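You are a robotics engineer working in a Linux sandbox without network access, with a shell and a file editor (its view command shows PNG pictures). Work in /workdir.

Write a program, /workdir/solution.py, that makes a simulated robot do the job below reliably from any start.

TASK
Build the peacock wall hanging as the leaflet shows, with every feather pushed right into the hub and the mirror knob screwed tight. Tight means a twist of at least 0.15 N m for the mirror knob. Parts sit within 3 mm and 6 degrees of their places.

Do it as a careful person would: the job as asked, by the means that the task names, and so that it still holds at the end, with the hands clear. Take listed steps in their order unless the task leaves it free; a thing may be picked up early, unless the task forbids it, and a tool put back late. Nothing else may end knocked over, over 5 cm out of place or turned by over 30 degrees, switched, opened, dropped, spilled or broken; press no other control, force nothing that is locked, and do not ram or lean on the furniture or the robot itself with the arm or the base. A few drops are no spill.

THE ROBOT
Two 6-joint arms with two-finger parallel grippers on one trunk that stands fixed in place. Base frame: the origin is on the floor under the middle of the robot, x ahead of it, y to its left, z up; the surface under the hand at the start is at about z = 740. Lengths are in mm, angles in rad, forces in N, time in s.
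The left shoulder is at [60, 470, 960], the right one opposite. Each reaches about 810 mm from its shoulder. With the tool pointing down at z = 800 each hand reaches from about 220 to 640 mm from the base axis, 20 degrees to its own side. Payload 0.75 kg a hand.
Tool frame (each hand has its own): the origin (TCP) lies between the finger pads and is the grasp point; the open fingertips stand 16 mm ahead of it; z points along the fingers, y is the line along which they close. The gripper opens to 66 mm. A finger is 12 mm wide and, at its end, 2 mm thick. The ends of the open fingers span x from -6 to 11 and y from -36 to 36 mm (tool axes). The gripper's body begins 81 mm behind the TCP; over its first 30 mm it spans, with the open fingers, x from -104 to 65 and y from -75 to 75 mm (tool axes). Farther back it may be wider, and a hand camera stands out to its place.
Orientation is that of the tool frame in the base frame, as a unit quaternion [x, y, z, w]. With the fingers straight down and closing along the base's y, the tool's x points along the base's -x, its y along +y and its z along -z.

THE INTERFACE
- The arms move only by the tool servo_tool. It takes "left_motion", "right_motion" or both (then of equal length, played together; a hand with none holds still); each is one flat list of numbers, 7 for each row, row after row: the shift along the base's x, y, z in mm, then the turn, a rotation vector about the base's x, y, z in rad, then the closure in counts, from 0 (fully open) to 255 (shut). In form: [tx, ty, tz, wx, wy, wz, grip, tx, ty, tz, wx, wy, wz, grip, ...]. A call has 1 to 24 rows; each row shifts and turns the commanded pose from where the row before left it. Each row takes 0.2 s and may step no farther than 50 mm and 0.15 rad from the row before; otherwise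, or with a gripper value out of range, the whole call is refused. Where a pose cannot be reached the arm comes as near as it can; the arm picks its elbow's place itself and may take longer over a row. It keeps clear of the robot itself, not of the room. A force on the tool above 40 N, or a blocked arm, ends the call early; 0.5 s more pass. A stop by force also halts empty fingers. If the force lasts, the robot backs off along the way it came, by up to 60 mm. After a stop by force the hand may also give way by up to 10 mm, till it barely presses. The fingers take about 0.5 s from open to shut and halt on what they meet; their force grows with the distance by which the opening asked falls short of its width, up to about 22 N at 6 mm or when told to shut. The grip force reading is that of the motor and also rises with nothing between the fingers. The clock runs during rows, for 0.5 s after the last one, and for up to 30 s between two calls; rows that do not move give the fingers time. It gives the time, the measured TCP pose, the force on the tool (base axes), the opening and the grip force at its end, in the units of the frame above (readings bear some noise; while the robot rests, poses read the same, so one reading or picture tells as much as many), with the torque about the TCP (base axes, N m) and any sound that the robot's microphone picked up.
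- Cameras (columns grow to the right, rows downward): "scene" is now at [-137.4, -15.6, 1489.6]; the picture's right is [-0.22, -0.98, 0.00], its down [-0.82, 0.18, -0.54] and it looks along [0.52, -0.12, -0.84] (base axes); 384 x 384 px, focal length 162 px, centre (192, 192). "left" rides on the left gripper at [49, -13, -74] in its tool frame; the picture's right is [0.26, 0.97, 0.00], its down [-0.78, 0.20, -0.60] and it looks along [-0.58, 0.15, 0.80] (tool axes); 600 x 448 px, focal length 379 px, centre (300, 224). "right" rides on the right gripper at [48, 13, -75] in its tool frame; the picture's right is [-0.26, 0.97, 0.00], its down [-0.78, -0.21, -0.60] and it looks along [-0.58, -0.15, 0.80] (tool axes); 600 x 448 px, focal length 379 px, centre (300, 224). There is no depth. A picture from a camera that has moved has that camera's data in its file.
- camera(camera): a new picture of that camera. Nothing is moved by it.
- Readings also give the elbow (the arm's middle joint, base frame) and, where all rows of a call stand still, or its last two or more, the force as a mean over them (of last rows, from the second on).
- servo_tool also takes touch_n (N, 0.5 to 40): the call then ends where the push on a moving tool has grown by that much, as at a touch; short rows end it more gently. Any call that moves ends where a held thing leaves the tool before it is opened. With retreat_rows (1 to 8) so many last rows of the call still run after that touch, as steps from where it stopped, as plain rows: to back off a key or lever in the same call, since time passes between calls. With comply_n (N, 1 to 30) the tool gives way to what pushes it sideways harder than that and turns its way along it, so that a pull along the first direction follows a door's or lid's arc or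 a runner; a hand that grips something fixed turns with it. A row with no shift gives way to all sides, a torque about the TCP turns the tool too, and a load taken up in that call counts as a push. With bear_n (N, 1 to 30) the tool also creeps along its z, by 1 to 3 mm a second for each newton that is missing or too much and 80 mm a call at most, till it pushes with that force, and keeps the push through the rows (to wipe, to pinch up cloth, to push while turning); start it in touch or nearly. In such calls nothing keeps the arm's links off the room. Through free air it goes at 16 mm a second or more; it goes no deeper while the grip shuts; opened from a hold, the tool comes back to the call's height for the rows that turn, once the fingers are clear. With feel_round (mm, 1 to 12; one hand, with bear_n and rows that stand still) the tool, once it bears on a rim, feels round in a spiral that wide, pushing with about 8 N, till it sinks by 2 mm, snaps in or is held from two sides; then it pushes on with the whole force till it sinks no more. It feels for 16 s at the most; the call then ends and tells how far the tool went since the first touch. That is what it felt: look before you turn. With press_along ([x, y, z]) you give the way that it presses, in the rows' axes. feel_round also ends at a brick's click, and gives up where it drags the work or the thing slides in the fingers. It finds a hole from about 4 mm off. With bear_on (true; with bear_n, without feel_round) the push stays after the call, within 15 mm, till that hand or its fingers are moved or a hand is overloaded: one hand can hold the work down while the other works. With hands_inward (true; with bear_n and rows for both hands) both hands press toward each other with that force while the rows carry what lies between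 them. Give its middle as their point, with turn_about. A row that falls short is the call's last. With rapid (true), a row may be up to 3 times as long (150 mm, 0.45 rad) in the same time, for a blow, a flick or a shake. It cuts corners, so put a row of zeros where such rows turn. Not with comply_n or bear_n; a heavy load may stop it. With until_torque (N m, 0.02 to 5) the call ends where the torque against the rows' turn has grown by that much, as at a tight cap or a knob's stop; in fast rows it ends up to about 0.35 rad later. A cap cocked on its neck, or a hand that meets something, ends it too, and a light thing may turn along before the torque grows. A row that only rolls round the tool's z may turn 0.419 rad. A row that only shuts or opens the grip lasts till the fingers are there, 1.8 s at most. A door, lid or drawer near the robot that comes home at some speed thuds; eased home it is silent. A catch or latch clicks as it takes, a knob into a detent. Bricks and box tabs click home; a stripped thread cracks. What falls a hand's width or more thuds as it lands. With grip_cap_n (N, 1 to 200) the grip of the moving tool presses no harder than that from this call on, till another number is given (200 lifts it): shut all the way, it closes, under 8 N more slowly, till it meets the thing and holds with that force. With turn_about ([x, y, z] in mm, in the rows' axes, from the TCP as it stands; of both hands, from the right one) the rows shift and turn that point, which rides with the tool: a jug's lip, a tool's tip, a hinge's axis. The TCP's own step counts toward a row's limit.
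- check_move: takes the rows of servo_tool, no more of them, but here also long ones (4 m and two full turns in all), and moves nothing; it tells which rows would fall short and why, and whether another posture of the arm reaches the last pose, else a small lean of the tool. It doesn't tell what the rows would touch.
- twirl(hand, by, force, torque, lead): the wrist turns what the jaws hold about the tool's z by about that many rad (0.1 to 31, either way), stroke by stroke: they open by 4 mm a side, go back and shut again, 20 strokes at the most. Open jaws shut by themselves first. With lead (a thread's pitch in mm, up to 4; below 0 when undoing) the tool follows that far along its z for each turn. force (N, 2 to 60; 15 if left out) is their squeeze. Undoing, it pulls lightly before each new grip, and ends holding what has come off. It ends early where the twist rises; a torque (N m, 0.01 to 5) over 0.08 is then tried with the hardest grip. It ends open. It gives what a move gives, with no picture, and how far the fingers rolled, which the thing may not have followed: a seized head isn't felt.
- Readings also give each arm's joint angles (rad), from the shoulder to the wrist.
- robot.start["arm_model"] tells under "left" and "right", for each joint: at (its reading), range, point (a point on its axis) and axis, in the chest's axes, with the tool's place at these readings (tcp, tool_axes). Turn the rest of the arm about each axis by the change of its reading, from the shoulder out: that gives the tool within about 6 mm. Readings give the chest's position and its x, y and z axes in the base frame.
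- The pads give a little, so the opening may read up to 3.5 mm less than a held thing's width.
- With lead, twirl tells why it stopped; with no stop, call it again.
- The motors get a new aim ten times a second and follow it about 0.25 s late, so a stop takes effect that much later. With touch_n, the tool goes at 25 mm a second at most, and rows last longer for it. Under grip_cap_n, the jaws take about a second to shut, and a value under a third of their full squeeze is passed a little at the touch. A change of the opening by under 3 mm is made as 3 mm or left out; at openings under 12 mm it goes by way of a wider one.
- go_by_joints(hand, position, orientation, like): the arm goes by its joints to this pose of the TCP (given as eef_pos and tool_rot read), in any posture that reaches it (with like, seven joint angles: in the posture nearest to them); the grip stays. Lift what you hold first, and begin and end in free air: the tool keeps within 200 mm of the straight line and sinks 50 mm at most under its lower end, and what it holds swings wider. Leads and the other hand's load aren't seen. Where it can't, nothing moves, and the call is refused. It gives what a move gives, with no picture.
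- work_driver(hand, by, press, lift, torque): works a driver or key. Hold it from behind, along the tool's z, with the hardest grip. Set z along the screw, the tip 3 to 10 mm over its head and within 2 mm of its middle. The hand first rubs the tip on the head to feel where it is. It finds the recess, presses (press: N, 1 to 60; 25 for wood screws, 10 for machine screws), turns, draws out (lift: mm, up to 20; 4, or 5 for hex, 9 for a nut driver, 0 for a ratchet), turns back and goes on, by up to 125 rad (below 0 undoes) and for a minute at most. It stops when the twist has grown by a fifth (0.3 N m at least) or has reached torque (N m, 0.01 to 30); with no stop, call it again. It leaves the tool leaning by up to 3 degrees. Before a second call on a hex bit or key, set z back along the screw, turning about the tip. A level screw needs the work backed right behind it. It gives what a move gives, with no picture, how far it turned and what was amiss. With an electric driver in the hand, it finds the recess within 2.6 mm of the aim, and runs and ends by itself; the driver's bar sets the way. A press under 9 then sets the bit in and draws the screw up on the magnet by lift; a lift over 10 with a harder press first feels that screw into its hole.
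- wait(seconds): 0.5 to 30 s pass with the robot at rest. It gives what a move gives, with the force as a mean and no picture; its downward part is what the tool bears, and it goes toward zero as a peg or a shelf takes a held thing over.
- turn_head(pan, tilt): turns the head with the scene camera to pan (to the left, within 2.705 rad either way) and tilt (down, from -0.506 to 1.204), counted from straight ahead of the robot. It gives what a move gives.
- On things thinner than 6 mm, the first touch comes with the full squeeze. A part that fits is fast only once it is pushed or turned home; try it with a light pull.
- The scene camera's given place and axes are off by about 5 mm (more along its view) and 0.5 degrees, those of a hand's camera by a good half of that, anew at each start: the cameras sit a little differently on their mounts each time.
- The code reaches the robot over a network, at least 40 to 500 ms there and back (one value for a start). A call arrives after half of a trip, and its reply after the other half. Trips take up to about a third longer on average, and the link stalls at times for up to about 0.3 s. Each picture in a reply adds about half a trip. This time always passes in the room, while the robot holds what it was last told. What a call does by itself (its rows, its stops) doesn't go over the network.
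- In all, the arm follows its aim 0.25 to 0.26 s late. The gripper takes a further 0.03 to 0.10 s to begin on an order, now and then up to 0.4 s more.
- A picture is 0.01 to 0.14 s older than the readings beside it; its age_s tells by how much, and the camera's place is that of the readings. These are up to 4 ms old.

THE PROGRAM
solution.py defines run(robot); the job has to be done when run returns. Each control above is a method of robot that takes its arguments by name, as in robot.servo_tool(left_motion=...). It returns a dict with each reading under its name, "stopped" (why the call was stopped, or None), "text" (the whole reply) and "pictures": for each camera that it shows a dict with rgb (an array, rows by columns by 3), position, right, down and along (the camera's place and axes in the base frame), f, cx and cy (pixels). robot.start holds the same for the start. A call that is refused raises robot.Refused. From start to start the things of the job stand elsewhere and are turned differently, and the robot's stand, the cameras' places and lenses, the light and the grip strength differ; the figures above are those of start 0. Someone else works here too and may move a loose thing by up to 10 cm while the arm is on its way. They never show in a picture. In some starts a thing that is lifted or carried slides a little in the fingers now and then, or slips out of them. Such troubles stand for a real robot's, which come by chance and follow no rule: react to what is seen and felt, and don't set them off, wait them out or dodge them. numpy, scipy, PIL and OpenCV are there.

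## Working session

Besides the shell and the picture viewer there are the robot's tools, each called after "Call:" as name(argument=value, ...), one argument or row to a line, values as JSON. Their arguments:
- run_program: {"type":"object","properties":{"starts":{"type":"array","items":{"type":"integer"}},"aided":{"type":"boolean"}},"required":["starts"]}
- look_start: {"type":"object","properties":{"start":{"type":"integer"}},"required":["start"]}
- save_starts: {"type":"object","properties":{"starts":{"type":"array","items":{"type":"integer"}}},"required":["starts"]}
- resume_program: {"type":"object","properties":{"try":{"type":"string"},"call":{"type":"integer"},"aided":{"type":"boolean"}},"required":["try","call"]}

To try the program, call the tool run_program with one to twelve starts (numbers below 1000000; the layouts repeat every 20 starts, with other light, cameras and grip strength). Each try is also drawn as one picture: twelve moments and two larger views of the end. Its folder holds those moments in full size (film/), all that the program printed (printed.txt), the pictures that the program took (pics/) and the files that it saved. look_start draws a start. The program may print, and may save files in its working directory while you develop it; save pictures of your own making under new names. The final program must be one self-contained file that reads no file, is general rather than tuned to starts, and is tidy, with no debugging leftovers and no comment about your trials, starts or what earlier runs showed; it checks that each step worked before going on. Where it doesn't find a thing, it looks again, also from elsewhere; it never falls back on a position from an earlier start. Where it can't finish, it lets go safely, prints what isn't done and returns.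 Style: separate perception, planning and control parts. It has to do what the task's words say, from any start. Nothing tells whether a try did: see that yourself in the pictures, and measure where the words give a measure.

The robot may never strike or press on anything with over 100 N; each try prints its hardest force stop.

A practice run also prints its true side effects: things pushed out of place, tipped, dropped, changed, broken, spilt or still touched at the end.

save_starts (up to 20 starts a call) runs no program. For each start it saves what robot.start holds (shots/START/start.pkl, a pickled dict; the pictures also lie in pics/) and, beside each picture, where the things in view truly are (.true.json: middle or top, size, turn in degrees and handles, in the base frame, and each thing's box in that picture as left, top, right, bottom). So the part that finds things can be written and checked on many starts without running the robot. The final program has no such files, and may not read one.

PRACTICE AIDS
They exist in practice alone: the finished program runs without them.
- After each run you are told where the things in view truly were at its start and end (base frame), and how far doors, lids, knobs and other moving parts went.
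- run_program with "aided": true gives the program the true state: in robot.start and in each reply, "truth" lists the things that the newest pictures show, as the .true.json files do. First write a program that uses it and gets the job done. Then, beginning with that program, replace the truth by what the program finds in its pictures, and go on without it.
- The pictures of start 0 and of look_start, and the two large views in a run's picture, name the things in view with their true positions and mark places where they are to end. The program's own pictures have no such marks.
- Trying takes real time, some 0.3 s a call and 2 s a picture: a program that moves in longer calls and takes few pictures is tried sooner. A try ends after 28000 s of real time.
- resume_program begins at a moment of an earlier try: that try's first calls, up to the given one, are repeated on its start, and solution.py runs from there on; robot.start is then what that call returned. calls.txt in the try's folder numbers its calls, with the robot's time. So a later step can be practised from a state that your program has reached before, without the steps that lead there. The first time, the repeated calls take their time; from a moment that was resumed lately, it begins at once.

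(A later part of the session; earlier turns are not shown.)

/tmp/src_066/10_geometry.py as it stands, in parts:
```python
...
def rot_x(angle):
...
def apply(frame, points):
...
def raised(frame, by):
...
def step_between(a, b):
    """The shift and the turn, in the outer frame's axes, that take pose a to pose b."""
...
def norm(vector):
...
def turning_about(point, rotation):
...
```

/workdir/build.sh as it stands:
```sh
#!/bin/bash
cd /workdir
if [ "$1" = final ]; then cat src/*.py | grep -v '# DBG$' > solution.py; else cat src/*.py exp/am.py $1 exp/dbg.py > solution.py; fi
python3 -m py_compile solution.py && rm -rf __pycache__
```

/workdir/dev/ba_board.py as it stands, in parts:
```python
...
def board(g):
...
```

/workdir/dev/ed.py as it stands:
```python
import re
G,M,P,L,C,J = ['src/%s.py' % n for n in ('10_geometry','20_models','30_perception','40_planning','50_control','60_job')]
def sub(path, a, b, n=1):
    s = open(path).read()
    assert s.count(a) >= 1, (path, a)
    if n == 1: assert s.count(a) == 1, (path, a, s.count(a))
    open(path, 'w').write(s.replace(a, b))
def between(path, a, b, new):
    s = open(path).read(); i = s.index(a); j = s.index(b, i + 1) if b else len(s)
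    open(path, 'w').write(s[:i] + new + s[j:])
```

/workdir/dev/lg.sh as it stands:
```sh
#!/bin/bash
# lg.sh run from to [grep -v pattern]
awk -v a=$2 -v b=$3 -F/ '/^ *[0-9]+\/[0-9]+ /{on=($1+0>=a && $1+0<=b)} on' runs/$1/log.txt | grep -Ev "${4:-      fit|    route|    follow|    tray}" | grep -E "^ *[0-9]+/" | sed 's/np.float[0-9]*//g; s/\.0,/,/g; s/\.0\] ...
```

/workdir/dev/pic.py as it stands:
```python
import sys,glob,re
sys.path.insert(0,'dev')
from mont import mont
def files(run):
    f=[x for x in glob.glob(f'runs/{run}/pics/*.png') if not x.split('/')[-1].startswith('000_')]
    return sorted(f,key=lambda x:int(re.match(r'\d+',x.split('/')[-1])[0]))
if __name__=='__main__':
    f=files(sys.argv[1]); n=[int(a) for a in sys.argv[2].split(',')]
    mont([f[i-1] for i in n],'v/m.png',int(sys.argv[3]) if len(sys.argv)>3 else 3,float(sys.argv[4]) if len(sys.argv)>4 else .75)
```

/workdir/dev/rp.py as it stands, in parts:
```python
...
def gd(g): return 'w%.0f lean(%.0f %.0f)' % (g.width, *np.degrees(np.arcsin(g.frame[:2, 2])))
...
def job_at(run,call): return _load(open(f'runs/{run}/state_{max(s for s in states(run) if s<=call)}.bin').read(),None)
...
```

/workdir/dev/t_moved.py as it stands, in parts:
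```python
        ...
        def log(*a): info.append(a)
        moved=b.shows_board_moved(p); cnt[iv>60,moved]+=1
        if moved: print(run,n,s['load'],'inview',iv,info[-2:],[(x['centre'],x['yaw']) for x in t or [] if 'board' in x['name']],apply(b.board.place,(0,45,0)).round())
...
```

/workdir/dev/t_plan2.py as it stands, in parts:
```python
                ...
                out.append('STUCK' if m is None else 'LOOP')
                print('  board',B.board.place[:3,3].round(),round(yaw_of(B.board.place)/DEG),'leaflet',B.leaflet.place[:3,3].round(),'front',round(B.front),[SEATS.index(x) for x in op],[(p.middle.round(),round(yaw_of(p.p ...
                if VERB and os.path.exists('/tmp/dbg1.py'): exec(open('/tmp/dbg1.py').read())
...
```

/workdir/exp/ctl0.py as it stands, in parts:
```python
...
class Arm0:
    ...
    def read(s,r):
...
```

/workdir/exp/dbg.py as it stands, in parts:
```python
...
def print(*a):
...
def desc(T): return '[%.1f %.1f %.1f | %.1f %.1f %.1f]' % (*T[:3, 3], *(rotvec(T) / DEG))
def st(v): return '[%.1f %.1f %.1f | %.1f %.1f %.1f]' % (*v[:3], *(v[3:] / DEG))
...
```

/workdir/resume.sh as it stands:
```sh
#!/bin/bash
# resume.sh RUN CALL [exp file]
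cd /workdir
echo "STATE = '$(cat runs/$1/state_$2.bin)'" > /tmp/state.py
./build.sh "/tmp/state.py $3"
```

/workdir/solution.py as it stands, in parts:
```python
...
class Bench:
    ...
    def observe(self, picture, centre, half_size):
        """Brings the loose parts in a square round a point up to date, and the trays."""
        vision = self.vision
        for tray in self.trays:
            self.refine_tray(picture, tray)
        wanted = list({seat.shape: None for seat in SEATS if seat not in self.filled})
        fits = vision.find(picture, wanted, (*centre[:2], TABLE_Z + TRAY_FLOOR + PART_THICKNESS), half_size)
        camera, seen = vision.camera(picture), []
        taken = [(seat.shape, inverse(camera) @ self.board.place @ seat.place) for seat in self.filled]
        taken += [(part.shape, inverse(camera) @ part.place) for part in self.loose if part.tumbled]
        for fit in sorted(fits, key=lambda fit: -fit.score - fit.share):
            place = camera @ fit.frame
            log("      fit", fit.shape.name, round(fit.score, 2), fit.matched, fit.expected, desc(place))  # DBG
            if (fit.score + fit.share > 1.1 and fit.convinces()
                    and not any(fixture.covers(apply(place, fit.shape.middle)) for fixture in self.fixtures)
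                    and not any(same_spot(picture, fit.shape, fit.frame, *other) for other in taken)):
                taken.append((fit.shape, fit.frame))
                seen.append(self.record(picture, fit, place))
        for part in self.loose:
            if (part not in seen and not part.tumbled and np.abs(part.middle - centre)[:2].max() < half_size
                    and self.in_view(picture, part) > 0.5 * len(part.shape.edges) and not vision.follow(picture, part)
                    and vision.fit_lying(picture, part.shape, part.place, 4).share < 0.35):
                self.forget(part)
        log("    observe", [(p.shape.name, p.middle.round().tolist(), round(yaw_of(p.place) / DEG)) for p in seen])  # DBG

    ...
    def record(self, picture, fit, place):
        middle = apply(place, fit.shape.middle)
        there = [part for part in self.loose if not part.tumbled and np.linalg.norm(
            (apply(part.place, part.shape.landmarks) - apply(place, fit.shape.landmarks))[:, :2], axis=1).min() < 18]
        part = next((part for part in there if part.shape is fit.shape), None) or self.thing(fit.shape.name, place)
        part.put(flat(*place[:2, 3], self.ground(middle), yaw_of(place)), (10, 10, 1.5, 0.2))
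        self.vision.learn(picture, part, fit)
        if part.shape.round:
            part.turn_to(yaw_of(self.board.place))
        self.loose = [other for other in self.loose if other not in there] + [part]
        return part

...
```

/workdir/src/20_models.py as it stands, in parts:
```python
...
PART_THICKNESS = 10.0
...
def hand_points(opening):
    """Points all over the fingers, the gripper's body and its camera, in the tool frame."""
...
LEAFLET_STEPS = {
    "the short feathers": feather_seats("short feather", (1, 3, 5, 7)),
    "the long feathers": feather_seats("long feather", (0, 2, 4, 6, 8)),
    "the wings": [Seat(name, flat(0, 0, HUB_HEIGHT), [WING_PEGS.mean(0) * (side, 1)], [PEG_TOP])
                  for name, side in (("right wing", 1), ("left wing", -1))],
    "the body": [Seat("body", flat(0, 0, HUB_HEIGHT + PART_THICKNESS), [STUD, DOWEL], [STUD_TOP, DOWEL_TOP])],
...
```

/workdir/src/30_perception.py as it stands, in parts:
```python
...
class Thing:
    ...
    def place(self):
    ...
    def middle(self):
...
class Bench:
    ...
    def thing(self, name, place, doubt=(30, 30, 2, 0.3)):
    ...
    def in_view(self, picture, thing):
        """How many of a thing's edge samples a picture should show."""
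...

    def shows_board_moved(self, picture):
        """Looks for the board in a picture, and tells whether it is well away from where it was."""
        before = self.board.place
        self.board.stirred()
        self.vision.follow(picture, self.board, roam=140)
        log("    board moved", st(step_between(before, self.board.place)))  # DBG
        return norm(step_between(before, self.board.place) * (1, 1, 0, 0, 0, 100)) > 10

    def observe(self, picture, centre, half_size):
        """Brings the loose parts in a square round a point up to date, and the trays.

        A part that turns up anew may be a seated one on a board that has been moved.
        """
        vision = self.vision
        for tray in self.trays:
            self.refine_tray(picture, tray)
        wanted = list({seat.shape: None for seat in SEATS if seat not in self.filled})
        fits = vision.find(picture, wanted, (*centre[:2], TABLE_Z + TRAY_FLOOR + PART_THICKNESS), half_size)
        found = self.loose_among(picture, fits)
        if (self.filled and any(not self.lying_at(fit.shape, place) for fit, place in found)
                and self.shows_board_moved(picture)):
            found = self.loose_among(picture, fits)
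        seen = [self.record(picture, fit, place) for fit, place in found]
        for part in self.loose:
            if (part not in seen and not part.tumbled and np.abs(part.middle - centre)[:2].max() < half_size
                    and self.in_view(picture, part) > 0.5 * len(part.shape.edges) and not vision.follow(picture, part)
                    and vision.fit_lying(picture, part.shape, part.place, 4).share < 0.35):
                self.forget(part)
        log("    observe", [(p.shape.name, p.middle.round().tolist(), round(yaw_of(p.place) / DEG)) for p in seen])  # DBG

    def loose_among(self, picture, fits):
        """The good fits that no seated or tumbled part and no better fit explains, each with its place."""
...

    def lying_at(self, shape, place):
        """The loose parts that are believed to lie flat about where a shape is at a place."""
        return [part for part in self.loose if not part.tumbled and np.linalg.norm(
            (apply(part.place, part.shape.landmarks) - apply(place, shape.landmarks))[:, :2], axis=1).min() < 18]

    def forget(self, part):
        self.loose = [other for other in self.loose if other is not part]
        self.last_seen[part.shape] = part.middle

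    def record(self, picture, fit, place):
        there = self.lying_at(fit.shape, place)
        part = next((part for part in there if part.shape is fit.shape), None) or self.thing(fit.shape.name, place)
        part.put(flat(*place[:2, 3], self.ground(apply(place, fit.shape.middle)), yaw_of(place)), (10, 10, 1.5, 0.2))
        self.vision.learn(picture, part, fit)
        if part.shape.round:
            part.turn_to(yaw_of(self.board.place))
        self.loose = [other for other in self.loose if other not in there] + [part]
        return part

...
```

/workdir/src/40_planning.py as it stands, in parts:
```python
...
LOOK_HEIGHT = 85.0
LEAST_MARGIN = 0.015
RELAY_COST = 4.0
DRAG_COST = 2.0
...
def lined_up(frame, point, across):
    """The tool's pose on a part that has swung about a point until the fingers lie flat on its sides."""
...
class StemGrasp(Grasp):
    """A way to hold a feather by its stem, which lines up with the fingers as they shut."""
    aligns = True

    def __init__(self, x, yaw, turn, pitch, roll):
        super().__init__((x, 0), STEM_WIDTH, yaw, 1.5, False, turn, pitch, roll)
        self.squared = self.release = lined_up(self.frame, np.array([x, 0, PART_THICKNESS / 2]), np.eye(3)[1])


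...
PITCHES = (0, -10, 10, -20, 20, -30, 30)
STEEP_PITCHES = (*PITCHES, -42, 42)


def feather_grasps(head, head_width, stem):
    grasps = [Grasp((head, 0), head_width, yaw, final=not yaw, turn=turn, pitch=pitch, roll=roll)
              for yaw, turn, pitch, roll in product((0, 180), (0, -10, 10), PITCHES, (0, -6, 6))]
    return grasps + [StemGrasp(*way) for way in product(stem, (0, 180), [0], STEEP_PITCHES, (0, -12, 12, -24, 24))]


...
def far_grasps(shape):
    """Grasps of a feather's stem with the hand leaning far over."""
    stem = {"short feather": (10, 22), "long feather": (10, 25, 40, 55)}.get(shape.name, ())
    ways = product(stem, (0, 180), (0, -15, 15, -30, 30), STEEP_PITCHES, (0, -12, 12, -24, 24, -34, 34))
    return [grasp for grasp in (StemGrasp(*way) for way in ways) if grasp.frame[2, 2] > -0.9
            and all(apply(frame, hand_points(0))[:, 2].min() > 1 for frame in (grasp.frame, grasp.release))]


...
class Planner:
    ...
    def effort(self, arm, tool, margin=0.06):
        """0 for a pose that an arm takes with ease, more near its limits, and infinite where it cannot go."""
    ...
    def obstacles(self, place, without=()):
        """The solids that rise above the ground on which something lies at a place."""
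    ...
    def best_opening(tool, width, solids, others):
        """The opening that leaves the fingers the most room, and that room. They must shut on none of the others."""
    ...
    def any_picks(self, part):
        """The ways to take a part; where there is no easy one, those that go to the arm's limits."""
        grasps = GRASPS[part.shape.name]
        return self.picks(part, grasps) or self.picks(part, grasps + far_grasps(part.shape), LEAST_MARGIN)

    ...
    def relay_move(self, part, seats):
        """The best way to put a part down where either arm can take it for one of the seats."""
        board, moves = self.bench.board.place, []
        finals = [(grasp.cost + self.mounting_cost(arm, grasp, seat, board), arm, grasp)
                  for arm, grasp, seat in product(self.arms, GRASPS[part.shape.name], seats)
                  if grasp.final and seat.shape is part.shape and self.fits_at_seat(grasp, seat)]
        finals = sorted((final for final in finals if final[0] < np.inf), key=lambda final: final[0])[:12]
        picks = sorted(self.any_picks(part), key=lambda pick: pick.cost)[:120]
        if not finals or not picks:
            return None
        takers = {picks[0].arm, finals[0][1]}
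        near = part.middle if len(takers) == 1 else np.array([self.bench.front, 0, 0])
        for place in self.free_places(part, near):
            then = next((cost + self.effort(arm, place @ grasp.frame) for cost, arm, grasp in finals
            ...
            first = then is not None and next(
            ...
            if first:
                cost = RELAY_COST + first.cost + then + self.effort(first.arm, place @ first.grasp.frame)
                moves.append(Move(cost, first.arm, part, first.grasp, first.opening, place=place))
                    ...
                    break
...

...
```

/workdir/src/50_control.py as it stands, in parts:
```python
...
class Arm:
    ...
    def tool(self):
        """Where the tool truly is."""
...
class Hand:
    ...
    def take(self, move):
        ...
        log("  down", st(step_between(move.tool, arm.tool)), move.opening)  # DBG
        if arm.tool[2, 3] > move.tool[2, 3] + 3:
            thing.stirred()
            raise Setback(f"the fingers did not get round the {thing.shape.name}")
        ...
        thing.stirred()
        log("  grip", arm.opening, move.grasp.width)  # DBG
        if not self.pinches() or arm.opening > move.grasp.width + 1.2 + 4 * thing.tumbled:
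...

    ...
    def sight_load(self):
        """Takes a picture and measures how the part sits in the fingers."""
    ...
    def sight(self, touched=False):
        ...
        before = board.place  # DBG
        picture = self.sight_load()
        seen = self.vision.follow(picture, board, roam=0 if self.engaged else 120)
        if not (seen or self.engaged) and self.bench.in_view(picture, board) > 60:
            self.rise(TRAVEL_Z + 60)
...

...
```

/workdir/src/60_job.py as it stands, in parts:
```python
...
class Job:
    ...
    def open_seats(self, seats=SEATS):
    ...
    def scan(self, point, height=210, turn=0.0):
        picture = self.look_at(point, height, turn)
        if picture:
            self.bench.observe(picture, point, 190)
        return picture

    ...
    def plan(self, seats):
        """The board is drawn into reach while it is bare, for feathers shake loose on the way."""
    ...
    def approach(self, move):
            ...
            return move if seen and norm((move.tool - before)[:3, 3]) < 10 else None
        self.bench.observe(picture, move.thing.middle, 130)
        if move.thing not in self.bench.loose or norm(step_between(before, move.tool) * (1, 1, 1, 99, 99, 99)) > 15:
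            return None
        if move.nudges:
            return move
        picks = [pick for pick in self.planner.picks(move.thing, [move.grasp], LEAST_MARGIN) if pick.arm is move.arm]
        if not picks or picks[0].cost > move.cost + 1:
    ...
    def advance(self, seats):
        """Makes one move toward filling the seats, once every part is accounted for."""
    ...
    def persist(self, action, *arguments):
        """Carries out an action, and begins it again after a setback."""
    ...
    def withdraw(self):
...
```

```bash
cd /workdir && cat > /tmp/e3.py <<'E'
exec(open('dev/ed.py').read())
sub(P,'''    def shows_board_moved(self, picture):
        """Looks for the board in a picture, and tells whether it is well away from where it was."""''','''    def follow_board(self, picture):
        """Looks for the board in a picture, and tells whether that shows it well away from where it was."""''')
sub(P,'''        """Brings the loose parts in a square round a point up to date, and the trays.

        A part that turns up anew may be a seated one on a board that has been moved.
        """''','''        """Brings the loose parts in a square round a point up to date, and the trays."""''')
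sub(P,'''        found = self.loose_among(picture, fits)
        if (self.filled and any(not self.lying_at(fit.shape, place) for fit, place in found)
                and self.shows_board_moved(picture)):
            found = self.loose_among(picture, fits)
        seen = [self.record(picture, fit, place) for fit, place in found]
''','''        seen = [self.record(picture, fit, place) for fit, place in self.loose_among(picture, fits)]
''')
between(P,'    def lying_at(self','    def forget(self','')
sub(P,'''        there = self.lying_at(fit.shape, place)
''','''        there = [part for part in self.loose if not part.tumbled and np.linalg.norm(
            (apply(part.place, part.shape.landmarks) - apply(place, fit.shape.landmarks))[:, :2], axis=1).min() < 18]
''')
sub(P,'''        log("    board moved", st(step_between(before, self.board.place)))  # DBG
''','''        if norm(step_between(before, self.board.place) * (1, 1, 0, 0, 0, 100)) > 10: log("RETRY boardmoved"); log("    board moved", st(step_between(before, self.board.place)))  # DBG
''')
sub(C,'''            picture = self.sight_load()
            if self.bench.in_view(picture, self.bench.board) > 60 and self.bench.shows_board_moved(picture):
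''','''            if self.bench.follow_board(self.sight_load()):
''')
sub(J,'''        if picture:
            self.bench.observe(picture, point, 190)''','''        if picture:
            self.bench.follow_board(picture)
            self.bench.observe(picture, point, 190)''')
sub(J,'''        self.bench.observe(picture, move.thing.middle, 130)
        if move.thing not in self.bench.loose or norm(step_between(before, move.tool) * (1, 1, 1, 99, 99, 99)) > 15:
            return None
''','''        board_moved = self.bench.follow_board(picture)
        self.bench.observe(picture, move.thing.middle, 130)
        thing_moved = norm(step_between(before, move.tool) * (1, 1, 1, 99, 99, 99)) > 15
        if board_moved or thing_moved or move.thing not in self.bench.loose:
            return None
''')
E
python3 /tmp/e3.py; sed -i 's/shows_board_moved/follow_board/' dev/t_moved.py; sed -i "s/len(P.picks(p,GRASPS\[p.shape.name\]))/len(P.any_picks(p))/" dev/t_plan2.py; (timeout 560 python3 dev/t_plan2.py "[6,7,12,15,16,18,19,26,27,32,35,36,38,39]" > /tmp/p1.txt 2>&1 &); timeout 560 python3 dev/t_plan2.py "[46,47,52,55,56,58,59,66,67,72,75,76,78,79]" 2>&1 | cut -c1-250; sleep 5; cut -c1-250 /tmp/p1.txt
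```

```text
46 Dl[-40,-27] Dl[-40,-30] Dl[-10,40] Dl[0,20] Dl[-10,-40] Dl[-20,-40] r0 r0 Rr l0 Dl[20,40] Dl[10,50] Rr l3 | l0 l0 l0 l1 Rl l1 | Rr l0 Rr l0 | Rr l0 | Rr l0 | K F3+3 l0 | F1+22 l1 | oh-46 33s
47 Dl[-50,-30] Dr[-30,-20] Dr[-40,-20] r0 r0 r0 r2 | l1 Rl r0 Rl r0 Rl r0 Dr[7,53] Dl[0,50] Rl l3 | r2 Dl[10,-40] Rr r1 | r1 | r0 | K F6+22 r0 | F1+8 r1 | oh-28 46s
52 Dr[-40,13] Dr[-40,10] Dr[-40,20] Dl[-20,-20] r0 r0 r0 r3 | l3 l3 l3 Dr[30,-40] Rl r0 Rl r0 | r0 r0 | r0 | r0 | K F2+3 r1 | F0+8 l0 | oh-25 28s
55 Dl[-40,-20] Dl[-20,-20] r0 r1 Rr l0 Rr l0 | l0 l0 l3 Rl r0 Rl r0 | r0 r0 | r0 | r0 | K F7+8 l0 | F8+3 l0 | oh-9 28s
56 Dl[-47,-27] Dl[-50,-30] Dl[-30,-10] Dl[-20,-20] Dl[0,20] r0 r0 r0 Dl[20,-40] r0 | l0 l0 Rl r0 Dl[0,47] Rl r0 Rl l7 | r2 Dl[0,-40] Rr r1 | r1 | r0 | K F1+8 l1 | F3+3 l4 | oh-45 48s
58 Dr[-50,20] Dl[-30,10] r0 r1 Rr l0 Rr l1 | l0 l0 l3 Rl r0 Rl r2 | r0 r0 | r1 | r0 | K F7+22 l0 | F3+8 l0 | oh-31 19s
59 Dr[-40,7] Dr[-30,-40] Dr[-40,40] r1 r1 r3 r4 | l0 l0 l0 Dr[20,40] l1 Dr[0,-60] Dr[10,-30] Rl r3 | r0 Nr r0 | r0 | r0 | K F0+8 r1 | F1+3 r5 | oh-45 27s
66 Dl[-40,0] Dl[-40,0] r2 r2 Rr l0 Rr l3 | l0 l0 l0 l0 Rl l1 | Rr l0 Rr l0 | Rr l0 | Rr l0 | K F1+3 l1 | F2+3 l1 | oh-16 14s
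67 Dl[-50,-30] Dr[-40,20] Dr[-10,-30] Dr[0,-20] Dr[-20,0] r0 r0 r0 r0 | l0 Rl r0 Rl r0 Rl r2 Dr[0,47] Dl[0,40] Rl l3 | r2 Dl[10,-40] Rr l0 | r1 | r1 | K F1+8 r1 | F8+8 l2 | oh-38 51s
72 Dr[-40,-13] Dr[-40,-10] Dr[-40,0] Dr[-20,-20] r0 r0 r1 Rr r0 | Rl r1 Rl r3 Rl r0 Rl r0 Rl r3 | r0 r0 | r0 | r0 | K F1+8 r1 | F3+8 r0 | oh-17 34s
75 Dl[-40,-20] Dl[-40,-20] r0 r0 Rr l0 Rr l1 | l0 l0 l1 l3 Rl r2 | r0 r0 | r0 | r0 | K F2+3 l1 | F8+8 l0 | oh6 17s
76 Dl[-47,-33] Dl[-50,-30] Dl[-30,-20] Dl[-20,0] r0 r0 r0 Rr l1 | l0 l0 l3 l3 Rl r0 | r2 Dl[20,-20] Rr r1 | r1 | r1 | K F5+3 l0 | F8+8 l2 | oh-51 30s
78 Dr[-50,20] Dl[-40,20] r0 r1 Rr l0 Rr l0 | l0 l0 l1 l3 Rl r0 | r0 r0 | r0 | r0 | K F3+8 l0 | F8+3 l0 | oh-8 18s
79 Dr[-40,7] Dr[-40,-20] Dr[-40,40] r0 r2 r3 r4 | l0 l0 l0 l0 Dr[20,-40] Dr[20,-40] Rl r3 | r1 Nr r0 | r0 | r0 | K F3+3 r1 | F3+3 r0 | oh-49 31s
6 Dl[-40,-27] Dl[-40,-30] Dl[-40,-20] r0 r0 r1 Rr l1 | l0 l0 l0 l3 Rl l3 | r4 Dl[30,20] Dl[20,0] Rr l0 | Dl[0,-40] Rr l0 | r2 | K F3+22 l3 | F7+22 Dl[-20,30] l3 | oh-46 72s
7 Dl[-50,-30] Dr[-40,20] Dr[-20,-40] r0 r0 r0 r1 | l0 Rl r0 Rl r0 Rl r0 Dr[7,47] Dl[0,50] Rl l3 | Rr l0 Rr l1 | r2 | r2 | K F8+22 l4 | F1+8 l1 | oh-48 42s
12 Dl[-40,-13] Dr[-40,-10] Dr[-40,-20] r0 r0 r1 Rr r0 | l0 Rl r0 Rl r0 Rl r0 Dr[0,60] Rl l3 | r0 r0 | r0 | r0 | K F0+3 l0 | F1+8 r1 | oh-5 28s
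15 Dl[-40,-20] Dl[-40,-40] r0 r0 r3 Rr l0 | l0 l0 l3 Rl r2 Rl r2 | r0 r0 | r0 | r0 | K F4+22 r2 | F1+3 r1 | oh-6 23s
16 Dl[-47,-27] Dl[-50,-30] Dl[-30,-20] Dl[-20,-20] r0 r0 r0 Rr l2 | l0 l0 l3 l3 Rl r0 | r2 Dl[20,-40] r1 | r1 | r0 | K F4+22 l0 | F2+8 r1 | oh-46 29s
18 Dr[-50,20] Dl[-30,10] r0 r1 Rr l0 Rr l0 | l0 l0 l3 Rl r0 Rl r2 | r0 r0 | r0 | r0 | K F8+8 l0 | F2+22 l1 | oh-23 22s
19 Dr[-40,7] Dr[-30,-40] Dr[-20,30] Dr[-20,-20] r0 r0 r1 r2 | l0 l0 l0 Dr[13,40] Dr[-20,-20] Dr[0,20] l3 Rl r3 | r0 r0 | r0 | r0 | K F3+3 l1 | F7+22 l0 | oh-22 37s
26 Dl[-40,-27] Dl[-30,-30] Dl[-40,-20] Dl[0,-20] r0 r0 r1 Rr l2 | l0 l1 l1 l3 Rl l3 | r3 Dl[40,40] Rr l0 | Dl[0,-40] Rr l0 | r2 | K F2+3 l5 | F5+8 r0 | oh-47 64s
27 Dl[-50,-30] Dr[-40,20] Dl[-40,20] r0 r0 r0 r0 | l0 l1 l3 l3 Dl[20,40] Rl l3 | Rr l0 Rr l1 | r2 | r2 | K F6+3 l0 | F5+22 l0 | oh-11 32s
32 Dr[-40,-13] Dr[-40,-10] Dr[-40,-20] r0 r0 r1 Rr r0 | l0 Rl r0 Rl r0 Rl r0 Rl r4 | r0 r0 | r0 | r0 | K F5+8 r0 | F6+8 r0 | oh-15 24s
35 Dl[-40,-20] Dl[-40,-20] r0 r1 Rr l0 Rr l1 | l0 l0 l1 l5 Rl r0 | r0 r0 | r0 | r0 | K F3+3 l0 | F5+22 r0 | oh-9 24s
```

```bash
cd /workdir && cat > /tmp/e4.py <<'E'
exec(open('dev/ed.py').read())
sub(L,'''        self.squared = self.release = lined_up(self.frame, np.array([x, 0, PART_THICKNESS / 2]), np.eye(3)[1])
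''','''        point, (_, y, z) = np.array([x, 0, PART_THICKNESS / 2]), self.frame[:3, 1]
        self.squared = lined_up(self.frame, point, np.eye(3)[1])
        self.release = turning_about(point, rot_x(np.arcsin(z * np.sign(y)))) @ self.squared
''')
sub(L,"for frame in (grasp.frame, grasp.release))]","for frame in (grasp.frame, grasp.squared))]")
sub(L,"cost = RELAY_COST + first.cost + then + self.effort(first.arm, place @ first.grasp.frame)","cost = RELAY_COST + first.cost + then + self.effort(first.arm, place @ first.grasp.release)")
E
python3 /tmp/e4.py; pkill -f t_plan2; (timeout 560 python3 dev/t_plan2.py "[7,12,19,27,47,52]" > /tmp/p1.txt 2>&1 &); timeout 560 python3 dev/t_plan2.py "[56,59,67,79,6,16]" 2>&1 | cut -c1-250; sleep 5; cut -c1-250 /tmp/p1.txt; cat > /tmp/a4.py <<'E'
exec(open('dev/rp.py').read())
job=job_at('066_start8806',450)
m=job.plan(job.open_seats(LEAFLET_STEPS["the long feathers"]))
print(m.arm.side,gd(m.grasp),m.cost,m.opening,desc(m.grasp.frame),desc(m.grasp.squared),desc(m.place))
E
python3 /tmp/a4.py
```

```text
56 Dl[-47,-27] Dl[-50,-30] Dl[-30,-10] Dl[-20,-20] Dl[0,20] r0 r0 r0 Dl[20,-40] r0 | l0 l0 Rl r0 Dl[0,47] Rl r0 Rl l7 | r2 Dl[0,-40] Rr r1 | r1 | r0 | K F1+8 l1 | F3+3 l4 | oh-45 45s
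59 Dr[-40,7] Dr[-30,-40] Dr[-40,40] r1 r1 r3 r4 | l0 l0 l0 Dr[20,40] l1 Dr[0,-60] Dr[10,-30] Rl r3 | r0 Nr r0 | r0 | r0 | K F0+8 r1 | F1+3 r5 | oh-45 26s
67 Dl[-50,-30] Dr[-40,20] Dr[-10,-30] Dr[0,-20] Dr[-20,0] r0 r0 r0 r0 | l0 Rl r0 Rl r0 Rl r2 Dr[0,47] Dl[0,40] Rl l3 | r2 Dl[10,-40] Rr l0 | r1 | r1 | K F1+8 r1 | F8+8 l2 | oh-38 46s
79 Dr[-40,7] Dr[-40,-20] Dr[-40,40] r0 r2 r3 r4 | l0 l0 l0 l0 Dr[20,-40] Dr[20,-40] Rl r3 | r1 Nr r0 | r0 | r0 | K F3+3 r1 | F3+3 r0 | oh-49 32s
6 Dl[-40,-27] Dl[-40,-30] Dl[-40,-20] r0 r0 r1 Rr l1 | l0 l0 l0 l3 Rl l3 | r4 Dl[30,20] Dl[20,0] Rr l0 | Dl[0,-40] Rr l0 | r2 | K F3+22 l3 | F7+22 Dl[-20,30] l3 | oh-46 70s
16 Dl[-47,-27] Dl[-50,-30] Dl[-30,-20] Dl[-20,-20] r0 r0 r0 Rr l2 | l0 l0 l3 l3 Rl r0 | r2 Dl[20,-40] r1 | r1 | r0 | K F4+22 l0 | F2+8 r1 | oh-46 29s
7 Dl[-50,-30] Dr[-40,20] Dr[-20,-40] r0 r0 r0 r1 | l0 Rl r0 Rl r0 Rl r0 Dr[7,47] Dl[0,50] Rl l3 | Rr l0 Rr l1 | r2 | r2 | K F8+22 l4 | F1+8 l1 | oh-48 39s
12 Dl[-40,-13] Dr[-40,-10] Dr[-40,-20] r0 r0 r1 Rr r0 | l0 Rl r0 Rl r0 Rl r0 Dr[0,60] Rl l3 | r0 r0 | r0 | r0 | K F0+3 l0 | F1+8 r1 | oh-5 27s
19 Dr[-40,7] Dr[-30,-40] Dr[-20,30] Dr[-20,-20] r0 r0 r1 r2 | l0 l0 l0 Dr[13,40] Dr[-20,-20] Dr[0,20] l3 Rl r3 | r0 r0 | r0 | r0 | K F3+3 l1 | F7+22 l0 | oh-22 35s
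27 Dl[-50,-30] Dr[-40,20] Dl[-40,20] r0 r0 r0 r0 | l0 l1 l3 l3 Rl r0 | r1 Rr r0 | r1 | r0 | K F6+8 r0 | F1+8 l1 | oh-1 25s
47 Dl[-50,-30] Dr[-30,-20] Dr[-40,-20] r0 r0 r0 r2 | l1 Rl r0 Rl r0 Rl r0 Dr[7,53] Dl[0,50] Rl l3 | r2 Dl[10,-40] Rr r1 | r1 | r0 | K F6+22 r0 | F1+8 r1 | oh-28 44s
52 Dr[-40,13] Dr[-40,10] Dr[-40,20] Dl[-20,-20] r0 r0 r0 r3 | l3 l3 l3 Dr[30,-40] Rl r0 Rl r0 | r0 r0 | r0 | r0 | K F2+3 r1 | F0+8 l0 | oh-25 28sTraceback (most recent call last):
  File "/tmp/a4.py", line 4, in <module>
    print(m.arm.side,gd(m.grasp),m.cost,m.opening,desc(m.grasp.frame),desc(m.grasp.squared),desc(m.place))
          ^^^^^
AttributeError: 'NoneType' object has no attribute 'arm'
```

```bash
cd /workdir && cat > /tmp/a4.py <<'E'
exec(open('dev/rp.py').read())
job=job_at('066_start8806',450)
b,pl=job.bench,job.planner
part=[p for p in b.loose if p.middle[0]>700][0]
arm=pl.arms[0]
print(len(far_grasps(part.shape)),len(pl.any_picks(part)))
for g in far_grasps(part.shape):
    t=part.place@g.frame
    for m in (0.015,0.0,-0.02):
        if pl.effort(arm,t,m)<np.inf:
            print(m,gd(g),desc(g.frame),pl.effort(arm,t,m),pl.effort(arm,raised(t,40),m/2),pl.best_opening(t,7,pl.obstacles(part.place),pl.obstacles(part.place,[part]))); break
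E
python3 /tmp/a4.py
```

```text
1440 0
-0.02 w7 lean(0 -35) [21.8 6.5 21.2 | 143.2 22.8 -6.8] 0.00987471793966315 inf (25, np.float32(-0.5))
-0.02 w7 lean(0 -35) [28.1 8.2 20.1 | 26.2 -164.8 52.5] 0.16431127242914936 inf (25, np.float32(0.5))
-0.02 w7 lean(-0 -35) [43.2 6.5 21.2 | 26.2 164.8 -52.5] 11.050405929970584 0.10423219811690002 (25, np.float32(3.5))
0.0 w7 lean(-2 -39) [43.1 6.4 22.0 | 50.0 153.1 -54.8] 5.9256100869029575 0.0 (25, np.float32(-0.5))
-0.02 w7 lean(5 -44) [41.5 7.4 22.3 | 50.9 142.4 -55.0] 0.0 0.0 (25, np.float32(-1.0))
-0.02 w7 lean(2 -39) [42.3 9.5 19.7 | 50.0 -153.1 54.8] 0.06101545868119576 0.0 (25, np.float32(-0.5))
-0.02 w7 lean(7 -38) [50.4 8.6 19.7 | 140.5 -26.3 19.3] 0.0 0.0 (25, np.float32(1.09845))
-0.02 w7 lean(-5 -44) [53.5 7.4 22.3 | 130.3 46.6 -24.8] 17.008886621136842 0.1161296548830176 (25, np.float32(-1.0))
0.0 w7 lean(7 -38) [56.4 7.0 22.0 | 28.9 154.6 -51.2] 0.08801480743428616 0.0 (25, np.float32(1.09845))
-0.02 w7 lean(15 -40) [54.5 7.5 22.3 | 31.2 144.4 -49.8] 0.0 0.0 (25, np.float32(0.5))
-0.02 w7 lean(11 -35) [55.0 5.9 22.1 | 47.7 144.5 -41.7] 0.0028440610471103934 inf (25, np.float32(-1.59845))
0.015 w7 lean(5 -44) [56.5 7.4 22.3 | 50.9 142.4 -55.0] 0.008197757645569301 0.0 (25, np.float32(-3.2953498))
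0.015 w7 lean(2 -39) [57.3 9.5 19.7 | 50.0 -153.1 54.8] 4.057933994444621 0.0 (25, np.float32(-0.5))
```

```bash
cd /workdir && cat > /tmp/e5.py <<'E'
exec(open('dev/ed.py').read())
sub(L,"LEAST_MARGIN = 0.015\n","")
sub(L,"far_grasps(part.shape), LEAST_MARGIN)","far_grasps(part.shape), margin=0.0)")
sub(J,"[move.grasp], LEAST_MARGIN)","[move.grasp], margin=0.0)")
E
python3 /tmp/e5.py; cat > /tmp/x.py <<'E'
def resumed(job):
    job.persist(job.fill, LEAFLET_STEPS["the long feathers"])
    job.withdraw()
E
./resume.sh 066_start8806 450 /tmp/x.py
```

```text
(no output)
```

Call:
resume_program(
  try="066_start8806",
  call=450,
  aided=true,
)

```text
start 8806: the program ran to its end; ended at 1114 s after 62 calls; force stops 0; side effects: none; picture: runs/069_start8806/film.png
truly, at the start (base frame, mm): peacock board middle [502.0, 119.0, 766.0], turned -164.0 degrees; long feather middle [365.0, 491.0, 750.0], turned -98.0 degrees; short feather middle [403.0, -134.0, 750.0], turned -2.0 degrees; long feather middle [422.0, 483.0, 750.0], turned -98.0 degrees; short feather middle [400.0, -190.0, 750.0], turned -2.0 degrees; long feather middle [479.0, 475.0, 750.0], turned -98.0 degrees; short feather middle [398.0, -246.0, 750.0], turned -2.0 degrees; long feather middle [537.0, 467.0, 750.0], turned -98.0 degrees; short feather middle [396.0, -302.0, 750.0], turned -2.0 degrees; long feather middle [707.0, 431.0, 745.0], turned 45.0 degrees; peacock wing middle [489.0, -127.0, 750.0], turned -64.0 degrees; peacock wing middle [573.0, -210.0, 750.0], turned 80.0 degrees; peacock body middle [573.0, -292.0, 750.0], turned -92.0 degrees; peacock piece tray middle [499.0, -222.0, 746.0], turned -92.0 degrees; long feather tray middle [479.0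, 475.0, 746.0], turned -98.0 degrees
truly, at the end (base frame, mm): peacock board middle [426.0, 149.0, 766.0], turned -159.0 degrees; long feather middle [382.0, 111.0, 755.0], turned -109.0 degrees; long feather middle [441.0, 112.0, 755.0], turned -68.0 degrees; long feather middle [337.0, 147.0, 755.0], turned -149.0 degrees; long feather middle [754.0, 372.0, 745.0], turned 54.0 degrees; peacock wing middle [490.0, -127.0, 750.0], turned -64.0 degrees; peacock wing middle [573.0, -210.0, 750.0], turned 80.0 degrees; peacock body middle [573.0, -292.0, 750.0], turned -92.0 degrees; long feather tray middle [479.0, 475.0, 746.0], turned -98.0 degrees; peacock leaflet middle [808.0, 117.0, 873.0], turned -88.0 degrees; peacock piece tray middle [499.0, -222.0, 746.0], turned -92.0 degrees
 457/002 the fingers missed the long feather
 472/009 nothing in reach would help
 480/013 nothing in reach would help
 488/017 nothing in reach would help
 496/021 nothing in reach would help
 504/025 nothing in reach would help
 512/029 nothing in reach would help
 512/029 Giving up: the same step has failed again and again
{} moves 1 [512, 29] real 328 cpu 191
```

```bash
cd /workdir && dev/lg.sh 069_start8806 450 520 '      fit|    tray|follow|check|review' 200 | head -50
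```

```text
 450/000 MOVE left longF [717.6 331.5 740.1 | 0.0 0.0 52.2] w7 lean(7 -38) cost 18.7 [586.3 367.0 745.0 | 0.0 0.0 90] 
 450/000 route 900 380 15
 452/001 observe [('longF', [749, 373, 751], 52)]
 456/002 down [-0.1 0.7 1.9 | -0.0 0.1 -0] 25
 457/002 grip 0.0 7.0
 457/002 PRINT Setback: the fingers missed the longF
 458/002 route 900 380 15
 460/003 route 0 inf 24
 462/004 resurvey 0.9 [474.3 470.2 740.0 | 0.0 0.0 -8] [480.5 473.0 739.8 | 0.0 0.0 -8.3]
 462/004 resurvey 0.92 [489.3 -229.8 740.0 | 0.0 0.0 -2] [498.9 -225.6 739.3 | 0.0 0.0 -2.2]
 462/004 route 0 inf 24
 464/005 observe [('longF', [756, 368, 750], 54)]
 464/005 board cost inf [((0.1), [0, 20]), ((1.2), [0, -20])]
 464/005 route 0 inf 24
 466/006 route 0 inf 24
 468/007 route 0 inf 24
 470/008 resurvey 0.89 [474.3 470.2 740.0 | 0.0 0.0 -8] [480.6 473.0 739.8 | 0.0 0.0 -8.3]
 470/008 resurvey 0.92 [489.3 -229.8 740.0 | 0.0 0.0 -2] [498.9 -225.6 739.3 | 0.0 0.0 -2.2]
 470/008 route 0 inf 24
 472/009 observe [('longF', [756, 368, 750], 54)]
 472/009 board cost inf [((0.1), [0, 20]), ((1.2), [0, -20])]
 472/009 PRINT Setback: nothing in reach would help
 472/009 board cost inf [((0.1), [0, 20]), ((1.2), [0, -20])]
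 472/009 route 0 inf 24
 474/010 route 0 inf 24
 476/011 route 0 inf 24
 478/012 resurvey 0.89 [474.3 475.2 740.0 | 0.0 0.0 -8] [480.4 472.6 739.8 | 0.0 0.0 -8.3]
 478/012 resurvey 0.92 [489.3 -229.8 740.0 | 0.0 0.0 -2] [498.9 -225.6 739.3 | 0.0 0.0 -2.2]
 478/012 route 0 inf 24
 480/013 observe [('longF', [755, 368, 750], 54)]
 480/013 board cost inf [((0.1), [0, 20]), ((1.2), [0, -20])]
 480/013 PRINT Setback: nothing in reach would help
 480/013 board cost inf [((0.1), [0, 20]), ((1.2), [0, -20])]
 480/013 route 0 inf 24
 482/014 route 0 inf 24
 484/015 route 0 inf 24
 486/016 resurvey 0.88 [474.3 470.2 740.0 | 0.0 0.0 -8] [480.1 473.0 739.8 | 0.0 0.0 -8.3]
 486/016 resurvey 0.92 [489.3 -229.8 740.0 | 0.0 0.0 -2] [498.9 -225.6 739.3 | 0.0 0.0 -2.2]
 486/016 route 0 inf 24
 488/017 observe [('longF', [756, 368, 750], 54)]
 488/017 board cost inf [((0.1), [0, 20]), ((1.2), [0, -20])]
 488/017 PRINT Setback: nothing in reach would help
 488/017 board cost inf [((0.1), [0, 20]), ((1.2), [0, -20])]
 488/017 route 0 inf 24
 490/018 route 0 inf 24
 492/019 route 0 inf 24
 494/020 resurvey 0.9 [474.3 470.2 740.0 | 0.0 0.0 -8] [480.1 472.3 739.8 | 0.0 0.0 -8.3]
 494/020 resurvey 0.92 [489.3 -229.8 740.0 | 0.0 0.0 -2] [498.9 -225.6 739.3 | 0.0 0.0 -2.2]
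 494/020 route 0 inf 24
 496/021 observe [('longF', [755, 369, 750], 54)]
```

```bash
cd /workdir && cat > /tmp/e6.py <<'E'
exec(open('dev/ed.py').read())
sub(L,'''    """A way to hold a feather by its stem, which lines up with the fingers as they shut."""''','''    """A way to hold a feather by its stem, which lines up with the fingers as they shut.

    With a steep roll, the lower finger slides in along the ground, and the soft arm sinks meanwhile.
    """''')
sub(L,"yaw, 1.5, False, turn, pitch, roll)\n","yaw, 1.5, False, turn, pitch, roll, min(2.3, 8.3 - abs(roll) / 4))\n")
sub(L,"all(apply(frame, hand_points(0))[:, 2].min() > 1 for","all(apply(frame, hand_points(0))[:, 2].min() > 0 for")
sub(C,"        if arm.tool[2, 3] > move.tool[2, 3] + 3:\n","        if arm.tool[2, 3] > move.tool[2, 3] + 3 + 7 * move.tool[2, 1] ** 2:\n")
sub(C,'''        log("  grip", arm.opening, move.grasp.width)  # DBG''','''        log("  grip", arm.opening, move.grasp.width, st(step_between(move.tool, arm.tool)))  # DBG''')
E
python3 /tmp/e6.py; cat > /tmp/x.py <<'E'
def resumed(job):
    for _ in range(2):
        seats=job.open_seats(LEAFLET_STEPS["the long feathers"])
        if seats: job.advance(seats)
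E
./resume.sh 066_start8806 450 /tmp/x.py
```

```text
(no output)
```

Call:
resume_program(
  try="066_start8806",
  call=450,
  aided=true,
)

```text
start 8806: the program ran to its end; ended at 895 s after 21 calls; force stops 0; side effects: none; picture: runs/070_start8806/film.png
truly, at the start (base frame, mm): peacock board middle [502.0, 119.0, 766.0], turned -164.0 degrees; long feather middle [365.0, 491.0, 750.0], turned -98.0 degrees; short feather middle [403.0, -134.0, 750.0], turned -2.0 degrees; long feather middle [422.0, 483.0, 750.0], turned -98.0 degrees; short feather middle [400.0, -190.0, 750.0], turned -2.0 degrees; long feather middle [479.0, 475.0, 750.0], turned -98.0 degrees; short feather middle [398.0, -246.0, 750.0], turned -2.0 degrees; long feather middle [537.0, 467.0, 750.0], turned -98.0 degrees; short feather middle [396.0, -302.0, 750.0], turned -2.0 degrees; long feather middle [707.0, 431.0, 745.0], turned 45.0 degrees; peacock wing middle [489.0, -127.0, 750.0], turned -64.0 degrees; peacock wing middle [573.0, -210.0, 750.0], turned 80.0 degrees; peacock body middle [573.0, -292.0, 750.0], turned -92.0 degrees; peacock piece tray middle [499.0, -222.0, 746.0], turned -92.0 degrees; long feather tray middle [479.0, 475.0, 746.0], turned -98.0 degrees
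truly, at the end (base frame, mm): peacock board middle [426.0, 149.0, 766.0], turned -159.0 degrees; long feather middle [382.0, 111.0, 755.0], turned -109.0 degrees; long feather middle [441.0, 112.0, 755.0], turned -68.0 degrees; long feather middle [337.0, 147.0, 755.0], turned -149.0 degrees; long feather middle [758.0, 374.0, 745.0], turned 50.0 degrees; peacock wing middle [490.0, -127.0, 750.0], turned -64.0 degrees; peacock wing middle [573.0, -210.0, 750.0], turned 80.0 degrees; peacock body middle [573.0, -292.0, 750.0], turned -92.0 degrees; peacock leaflet middle [808.0, 117.0, 873.0], turned -88.0 degrees; long feather tray middle [479.0, 475.0, 746.0], turned -98.0 degrees; peacock piece tray middle [499.0, -222.0, 746.0], turned -92.0 degrees
 457/002 the fingers missed the long feather
 470/007 the fingers did not get round the long feather
{} moves 2 [471, 7] real 26 cpu 3
```

```bash
cd /workdir && dev/lg.sh 070_start8806 450 520 '      fit|    tray|follow|check|route|resurvey' 200 | head -30
```

```text
 450/000 MOVE left longF [717.6 331.5 740.1 | 0.0 0.0 52.2] w7 lean(7 -38) cost 18.8 [586.3 367.0 745.0 | 0.0 0.0 90] 
 452/001 observe [('longF', [749, 373, 750], 52)]
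 456/002 down [1.9 0.5 3.9 | -0.0 -0.1 -0.1] 25
 457/002 grip 0.0 7.0 [3.2 -0.2 5.5 | -0.2 -0.5 -0.1]
 457/002 PRINT Setback: the fingers missed the longF
 464/005 observe [('longF', [757, 371, 750], 50)]
 464/005 MOVE left longF [723.3 330.1 740.1 | 0.0 0.0 50.1] w7 lean(7 -38) cost 25.8 [586.3 367.0 745.0 | 0.0 0.0 90] 
 466/006 observe [('longF', [757, 370, 750], 50)]
 470/007 down [2.7 0.6 5.2 | 0.1 -0.6 0.1] 25
 470/007 PRINT Setback: the fingers did not get round the longF
```

```bash
cd /workdir && cat > /tmp/e7.py <<'E'
exec(open('dev/ed.py').read())
sub(L,'''    """A way to hold a feather by its stem, which lines up with the fingers as they shut.

    With a steep roll, the lower finger slides in along the ground, and the soft arm sinks meanwhile.
    """''','''    """A way to hold a feather by its stem, which lines up with the fingers as they shut."""''')
sub(L,"yaw, 1.5, False, turn, pitch, roll, min(2.3, 8.3 - abs(roll) / 4))\n","yaw, 1.5, False, turn, pitch, roll)\n")
sub(L,"all(apply(frame, hand_points(0))[:, 2].min() > 0 for","all(apply(frame, hand_points(0))[:, 2].min() > 1 for")
sub(L,"STEEP_PITCHES, (0, -12, 12, -24, 24, -34, 34))","STEEP_PITCHES, STEM_ROLLS)")
sub(L,"STEEP_PITCHES, (0, -12, 12, -24, 24))]","STEEP_PITCHES, STEM_ROLLS)]")
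sub(L,"STEEP_PITCHES = (*PITCHES, -42, 42)\n","STEEP_PITCHES = (*PITCHES, -42, 42)\nSTEM_ROLLS = (0, -12, 12, -24, 24)\n")
sub(C,"move.tool[2, 3] + 3 + 7 * move.tool[2, 1] ** 2:\n","move.tool[2, 3] + 3:\n")
E
python3 /tmp/e7.py; python3 dev/t_far.py "range(20)" | grep -v '^[0-9]* $'; cat > /tmp/x.py <<'E'
def resumed(job):
    job.persist(job.fill, LEAFLET_STEPS["the long feathers"])
    job.withdraw()
E
./resume.sh 066_start8818 321 /tmp/x.py
```

```text
6 X long feather [756, 394] yaw51 d700 leaf[68, 263]; F long feather [740, 402] yaw67 d683 leaf[52, 271]; nP left wing [555, -71] yaw-66 d636 leaf[-148, -195]
7 F long feather [760, 370] yaw-122 d706 leaf[53, 489]; nnnnn long feather [788, 321] yaw-154 d743 leaf[81, 440]; X long feather [787, 267] yaw-124 d754 leaf[80, 386]; F long feather [748, 381] yaw-113 d693 leaf[41, 500]
12 X long feather [827, 310] yaw-137 d783 leaf[144, 361]; X long feather [824, 378] yaw-139 d770 leaf[144, 429]; nnX long feather [781, 294] yaw-154 d742 leaf[98, 347]; F long feather [758, 263] yaw-142 d728 leaf[74, 317]
15 F long feather [780, 420] yaw-81 d721 leaf[32, 316]; F long feather [771, 393] yaw-77 d715 leaf[25, 288]
16 nnnnn long feather [800, 437] yaw-123 d740 leaf[-4, 363]; F long feather [795, 448] yaw-133 d735 leaf[-12, 373]; F long feather [779, 444] yaw-114 d719 leaf[-26, 365]; X right wing [679, -170] yaw-74 d687 leaf[3, -256]
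18 X long feather [777, 361] yaw-88 d725 leaf[-19, 327]; F long feather [781, 424] yaw-107 d722 leaf[-28, 390]; F long feather [740, 389] yaw-101 d685 leaf[-60, 347]; F long feather [741, 369] yaw-100 d688 leaf[-56, 328]
19 X long feather [814, 334] yaw126 d766 leaf[138, 370]; X long feather [802, 271] yaw132 d767 leaf[126, 307]; X long feather [772, 223] yaw130 d753 leaf[96, 259]
Counter({'P': 150, 'F': 11, 'X': 9, 'nnnnn': 2, 'nP': 1, 'nnX': 1})
```

Call:
resume_program(
  try="066_start8818",
  call=321,
  aided=true,
)

```text
start 8818: the program ran to its end; ended at 675 s after 48 calls; force stops 0; side effects: none; picture: runs/071_start8818/film.png
truly, at the start (base frame, mm): peacock board middle [472.0, -3.0, 766.0], turned -94.0 degrees; long feather middle [371.0, 335.0, 750.0], turned -87.0 degrees; short feather middle [396.0, -218.0, 750.0], turned -1.0 degrees; long feather middle [429.0, 338.0, 750.0], turned -87.0 degrees; short feather middle [395.0, -274.0, 750.0], turned -1.0 degrees; long feather middle [487.0, 340.0, 750.0], turned -87.0 degrees; short feather middle [394.0, -330.0, 750.0], turned -1.0 degrees; long feather middle [545.0, 343.0, 750.0], turned -87.0 degrees; short feather middle [393.0, -386.0, 750.0], turned -1.0 degrees; long feather middle [698.0, 411.0, 745.0], turned -101.0 degrees; peacock wing middle [503.0, -218.0, 750.0], turned -14.0 degrees; peacock wing middle [594.0, -258.0, 750.0], turned -91.0 degrees; peacock body middle [570.0, -372.0, 750.0], turned -91.0 degrees; mirror knob middle [467.0, -369.0, 752.0], turned -91.0 degrees; peacock piece tray middle [494.0, -303.0, 746.0], turned -91.0 degrees
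truly, at the end (base frame, mm): peacock board middle [370.0, 42.0, 766.0], turned -93.0 degrees; long feather middle [393.0, 95.0, 755.0], turned 37.0 degrees; short feather middle [360.0, 99.0, 755.0], turned 60.0 degrees; long feather middle [388.0, -14.0, 755.0], turned -43.0 degrees; short feather middle [385.0, 19.0, 755.0], turned -23.0 degrees; long feather middle [345.0, 127.0, 755.0], turned 77.0 degrees; short feather middle [355.0, -13.0, 755.0], turned -62.0 degrees; long feather middle [410.0, 39.0, 755.0], turned -3.0 degrees; short feather middle [387.0, 63.0, 755.0], turned 17.0 degrees; long feather middle [336.0, -40.0, 755.0], turned -83.0 degrees; peacock wing middle [503.0, -218.0, 750.0], turned -14.0 degrees; peacock wing middle [594.0, -258.0, 750.0], turned -91.0 degrees; peacock body middle [570.0, -372.0, 750.0], turned -91.0 degrees; mirror knob middle [467.0, -369.0, 752.0], turned -91.0 degrees; long feather tray middle [487.0, 340.0, 746.0], turned -87.0 degrees; peacock piece tray middle [494.0, -303.0, 746.0], turned -91.0 degrees

{} moves 2 [369, 13] real 77 cpu 9
```

```bash
cd /workdir && dev/lg.sh 071_start8818 321 520 '      fit|    tray|follow|check|route|resurvey|review' 330 | head -30
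```

```text
 321/000 MOVE left longF [714.0 464.8 740.1 | -0.0 -0.0 -100.8] w7 lean(9 24) cost 10.2 [503.1 -7.0 740.0 | -0.0 -0.0 -90] 
 324/001 observe []
 328/002 down [-0.9 -0.4 1.0 | -0.2 0.3 -0.1] 25
 329/002 grip 5.9 7.0 [1.5 1.2 1.6 | 0.3 -0.3 0.1]
 331/003 in hand 22 26 [-5.2 -1.3 1.0 | 0.3 0.1 0.3] 5.9
 331/003 carry [779, 779, 779, 780, 782, 784, 785, 787, 789, 791, 791, 791, 791, 791, 791, 791, 791, 790, 789, 788, 787, 787, 787, 784, 791, 792, 792, 792, 789, 788, 787, 786, 786, 782, 782, 782, 785, 793, 794, 802, 801, 797, 801, 801, 801, 801, 801, 799, 797, 796, 796, 796, 794, 792, 791, 789, 788, 786, 785, 783, 782, 781]
 335/004 in hand 20 26 [-4.6 -1.3 0.9 | -0.1 0.2 0.3] 5.9
 337/004 release [503.9 -7.2 745.2 | 18.5 -18.1 -88.7] [-1.1 -0.3 -1.5 | 0.3 0.3 -0.1]
 340/004 MOVE right longF [503.9 -7.2 740.0 | -0.0 -0.0 -90.1] w30 lean(0 -0) cost 0.0 seat 4 
 343/005 observe [('longF', [498, -58, 750], -88)]
 347/006 down [0.9 0.1 -0.5 | 0.2 -0.1 -0.3] 48
 348/006 grip 28.3 30.4 [0.2 0.3 -0.3 | 0.2 -0.0 -0.2]
 350/007 in hand 135 138 [0.4 -0.5 0.2 | -0.2 -0.0 -0.4] 28.3
 350/007 carry [775, 775, 775, 776, 778, 779, 781, 782, 782, 782, 782, 782, 784, 786, 788, 790, 792, 792, 792, 792, 792, 792, 792, 793, 793, 797]
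 353/008 in hand 116 138 [0.0 0.1 -0.0 | 0.1 0.0 -0] 28.6
 353/008 sight [32.1 1.3 29.1 | 0.1 0.1 0.3] board moved [-0.1 0.1 -0.0 | 0.0 0.0 -0.2]
 355/009 in hand 120 138 [0.0 -0.1 -0.1 | 0.1 -0.0 0] 28.6
 355/009 sight [32.0 0.1 8.1 | 0.2 -2.3 -0.2] board moved [-0.1 -0.3 0.0 | 0.0 0.0 0.2]
 357/010 in hand 113 137 [0.0 0.0 -0.7 | -0.0 -0.4 -0] 28.6
 357/010 sight [11.0 0.3 -0.3 | 0.2 -2.1 -0] board moved [-0.1 -0.4 0.0 | 0.0 0.0 -0.1]
 360/011 in hand 115 129 [0.0 0.2 1.0 | -0.1 0.6 -0.1] 28.6
 360/011 sight [-1.7 -0.2 -0.2 | 0.2 -0.4 0.1] board moved [0.2 0.5 0.0 | 0.0 0.0 0.1]
```

```bash
cd /workdir && ./resume.sh 066_start8818 343 /tmp/x.py
```

```text
(no output)
```

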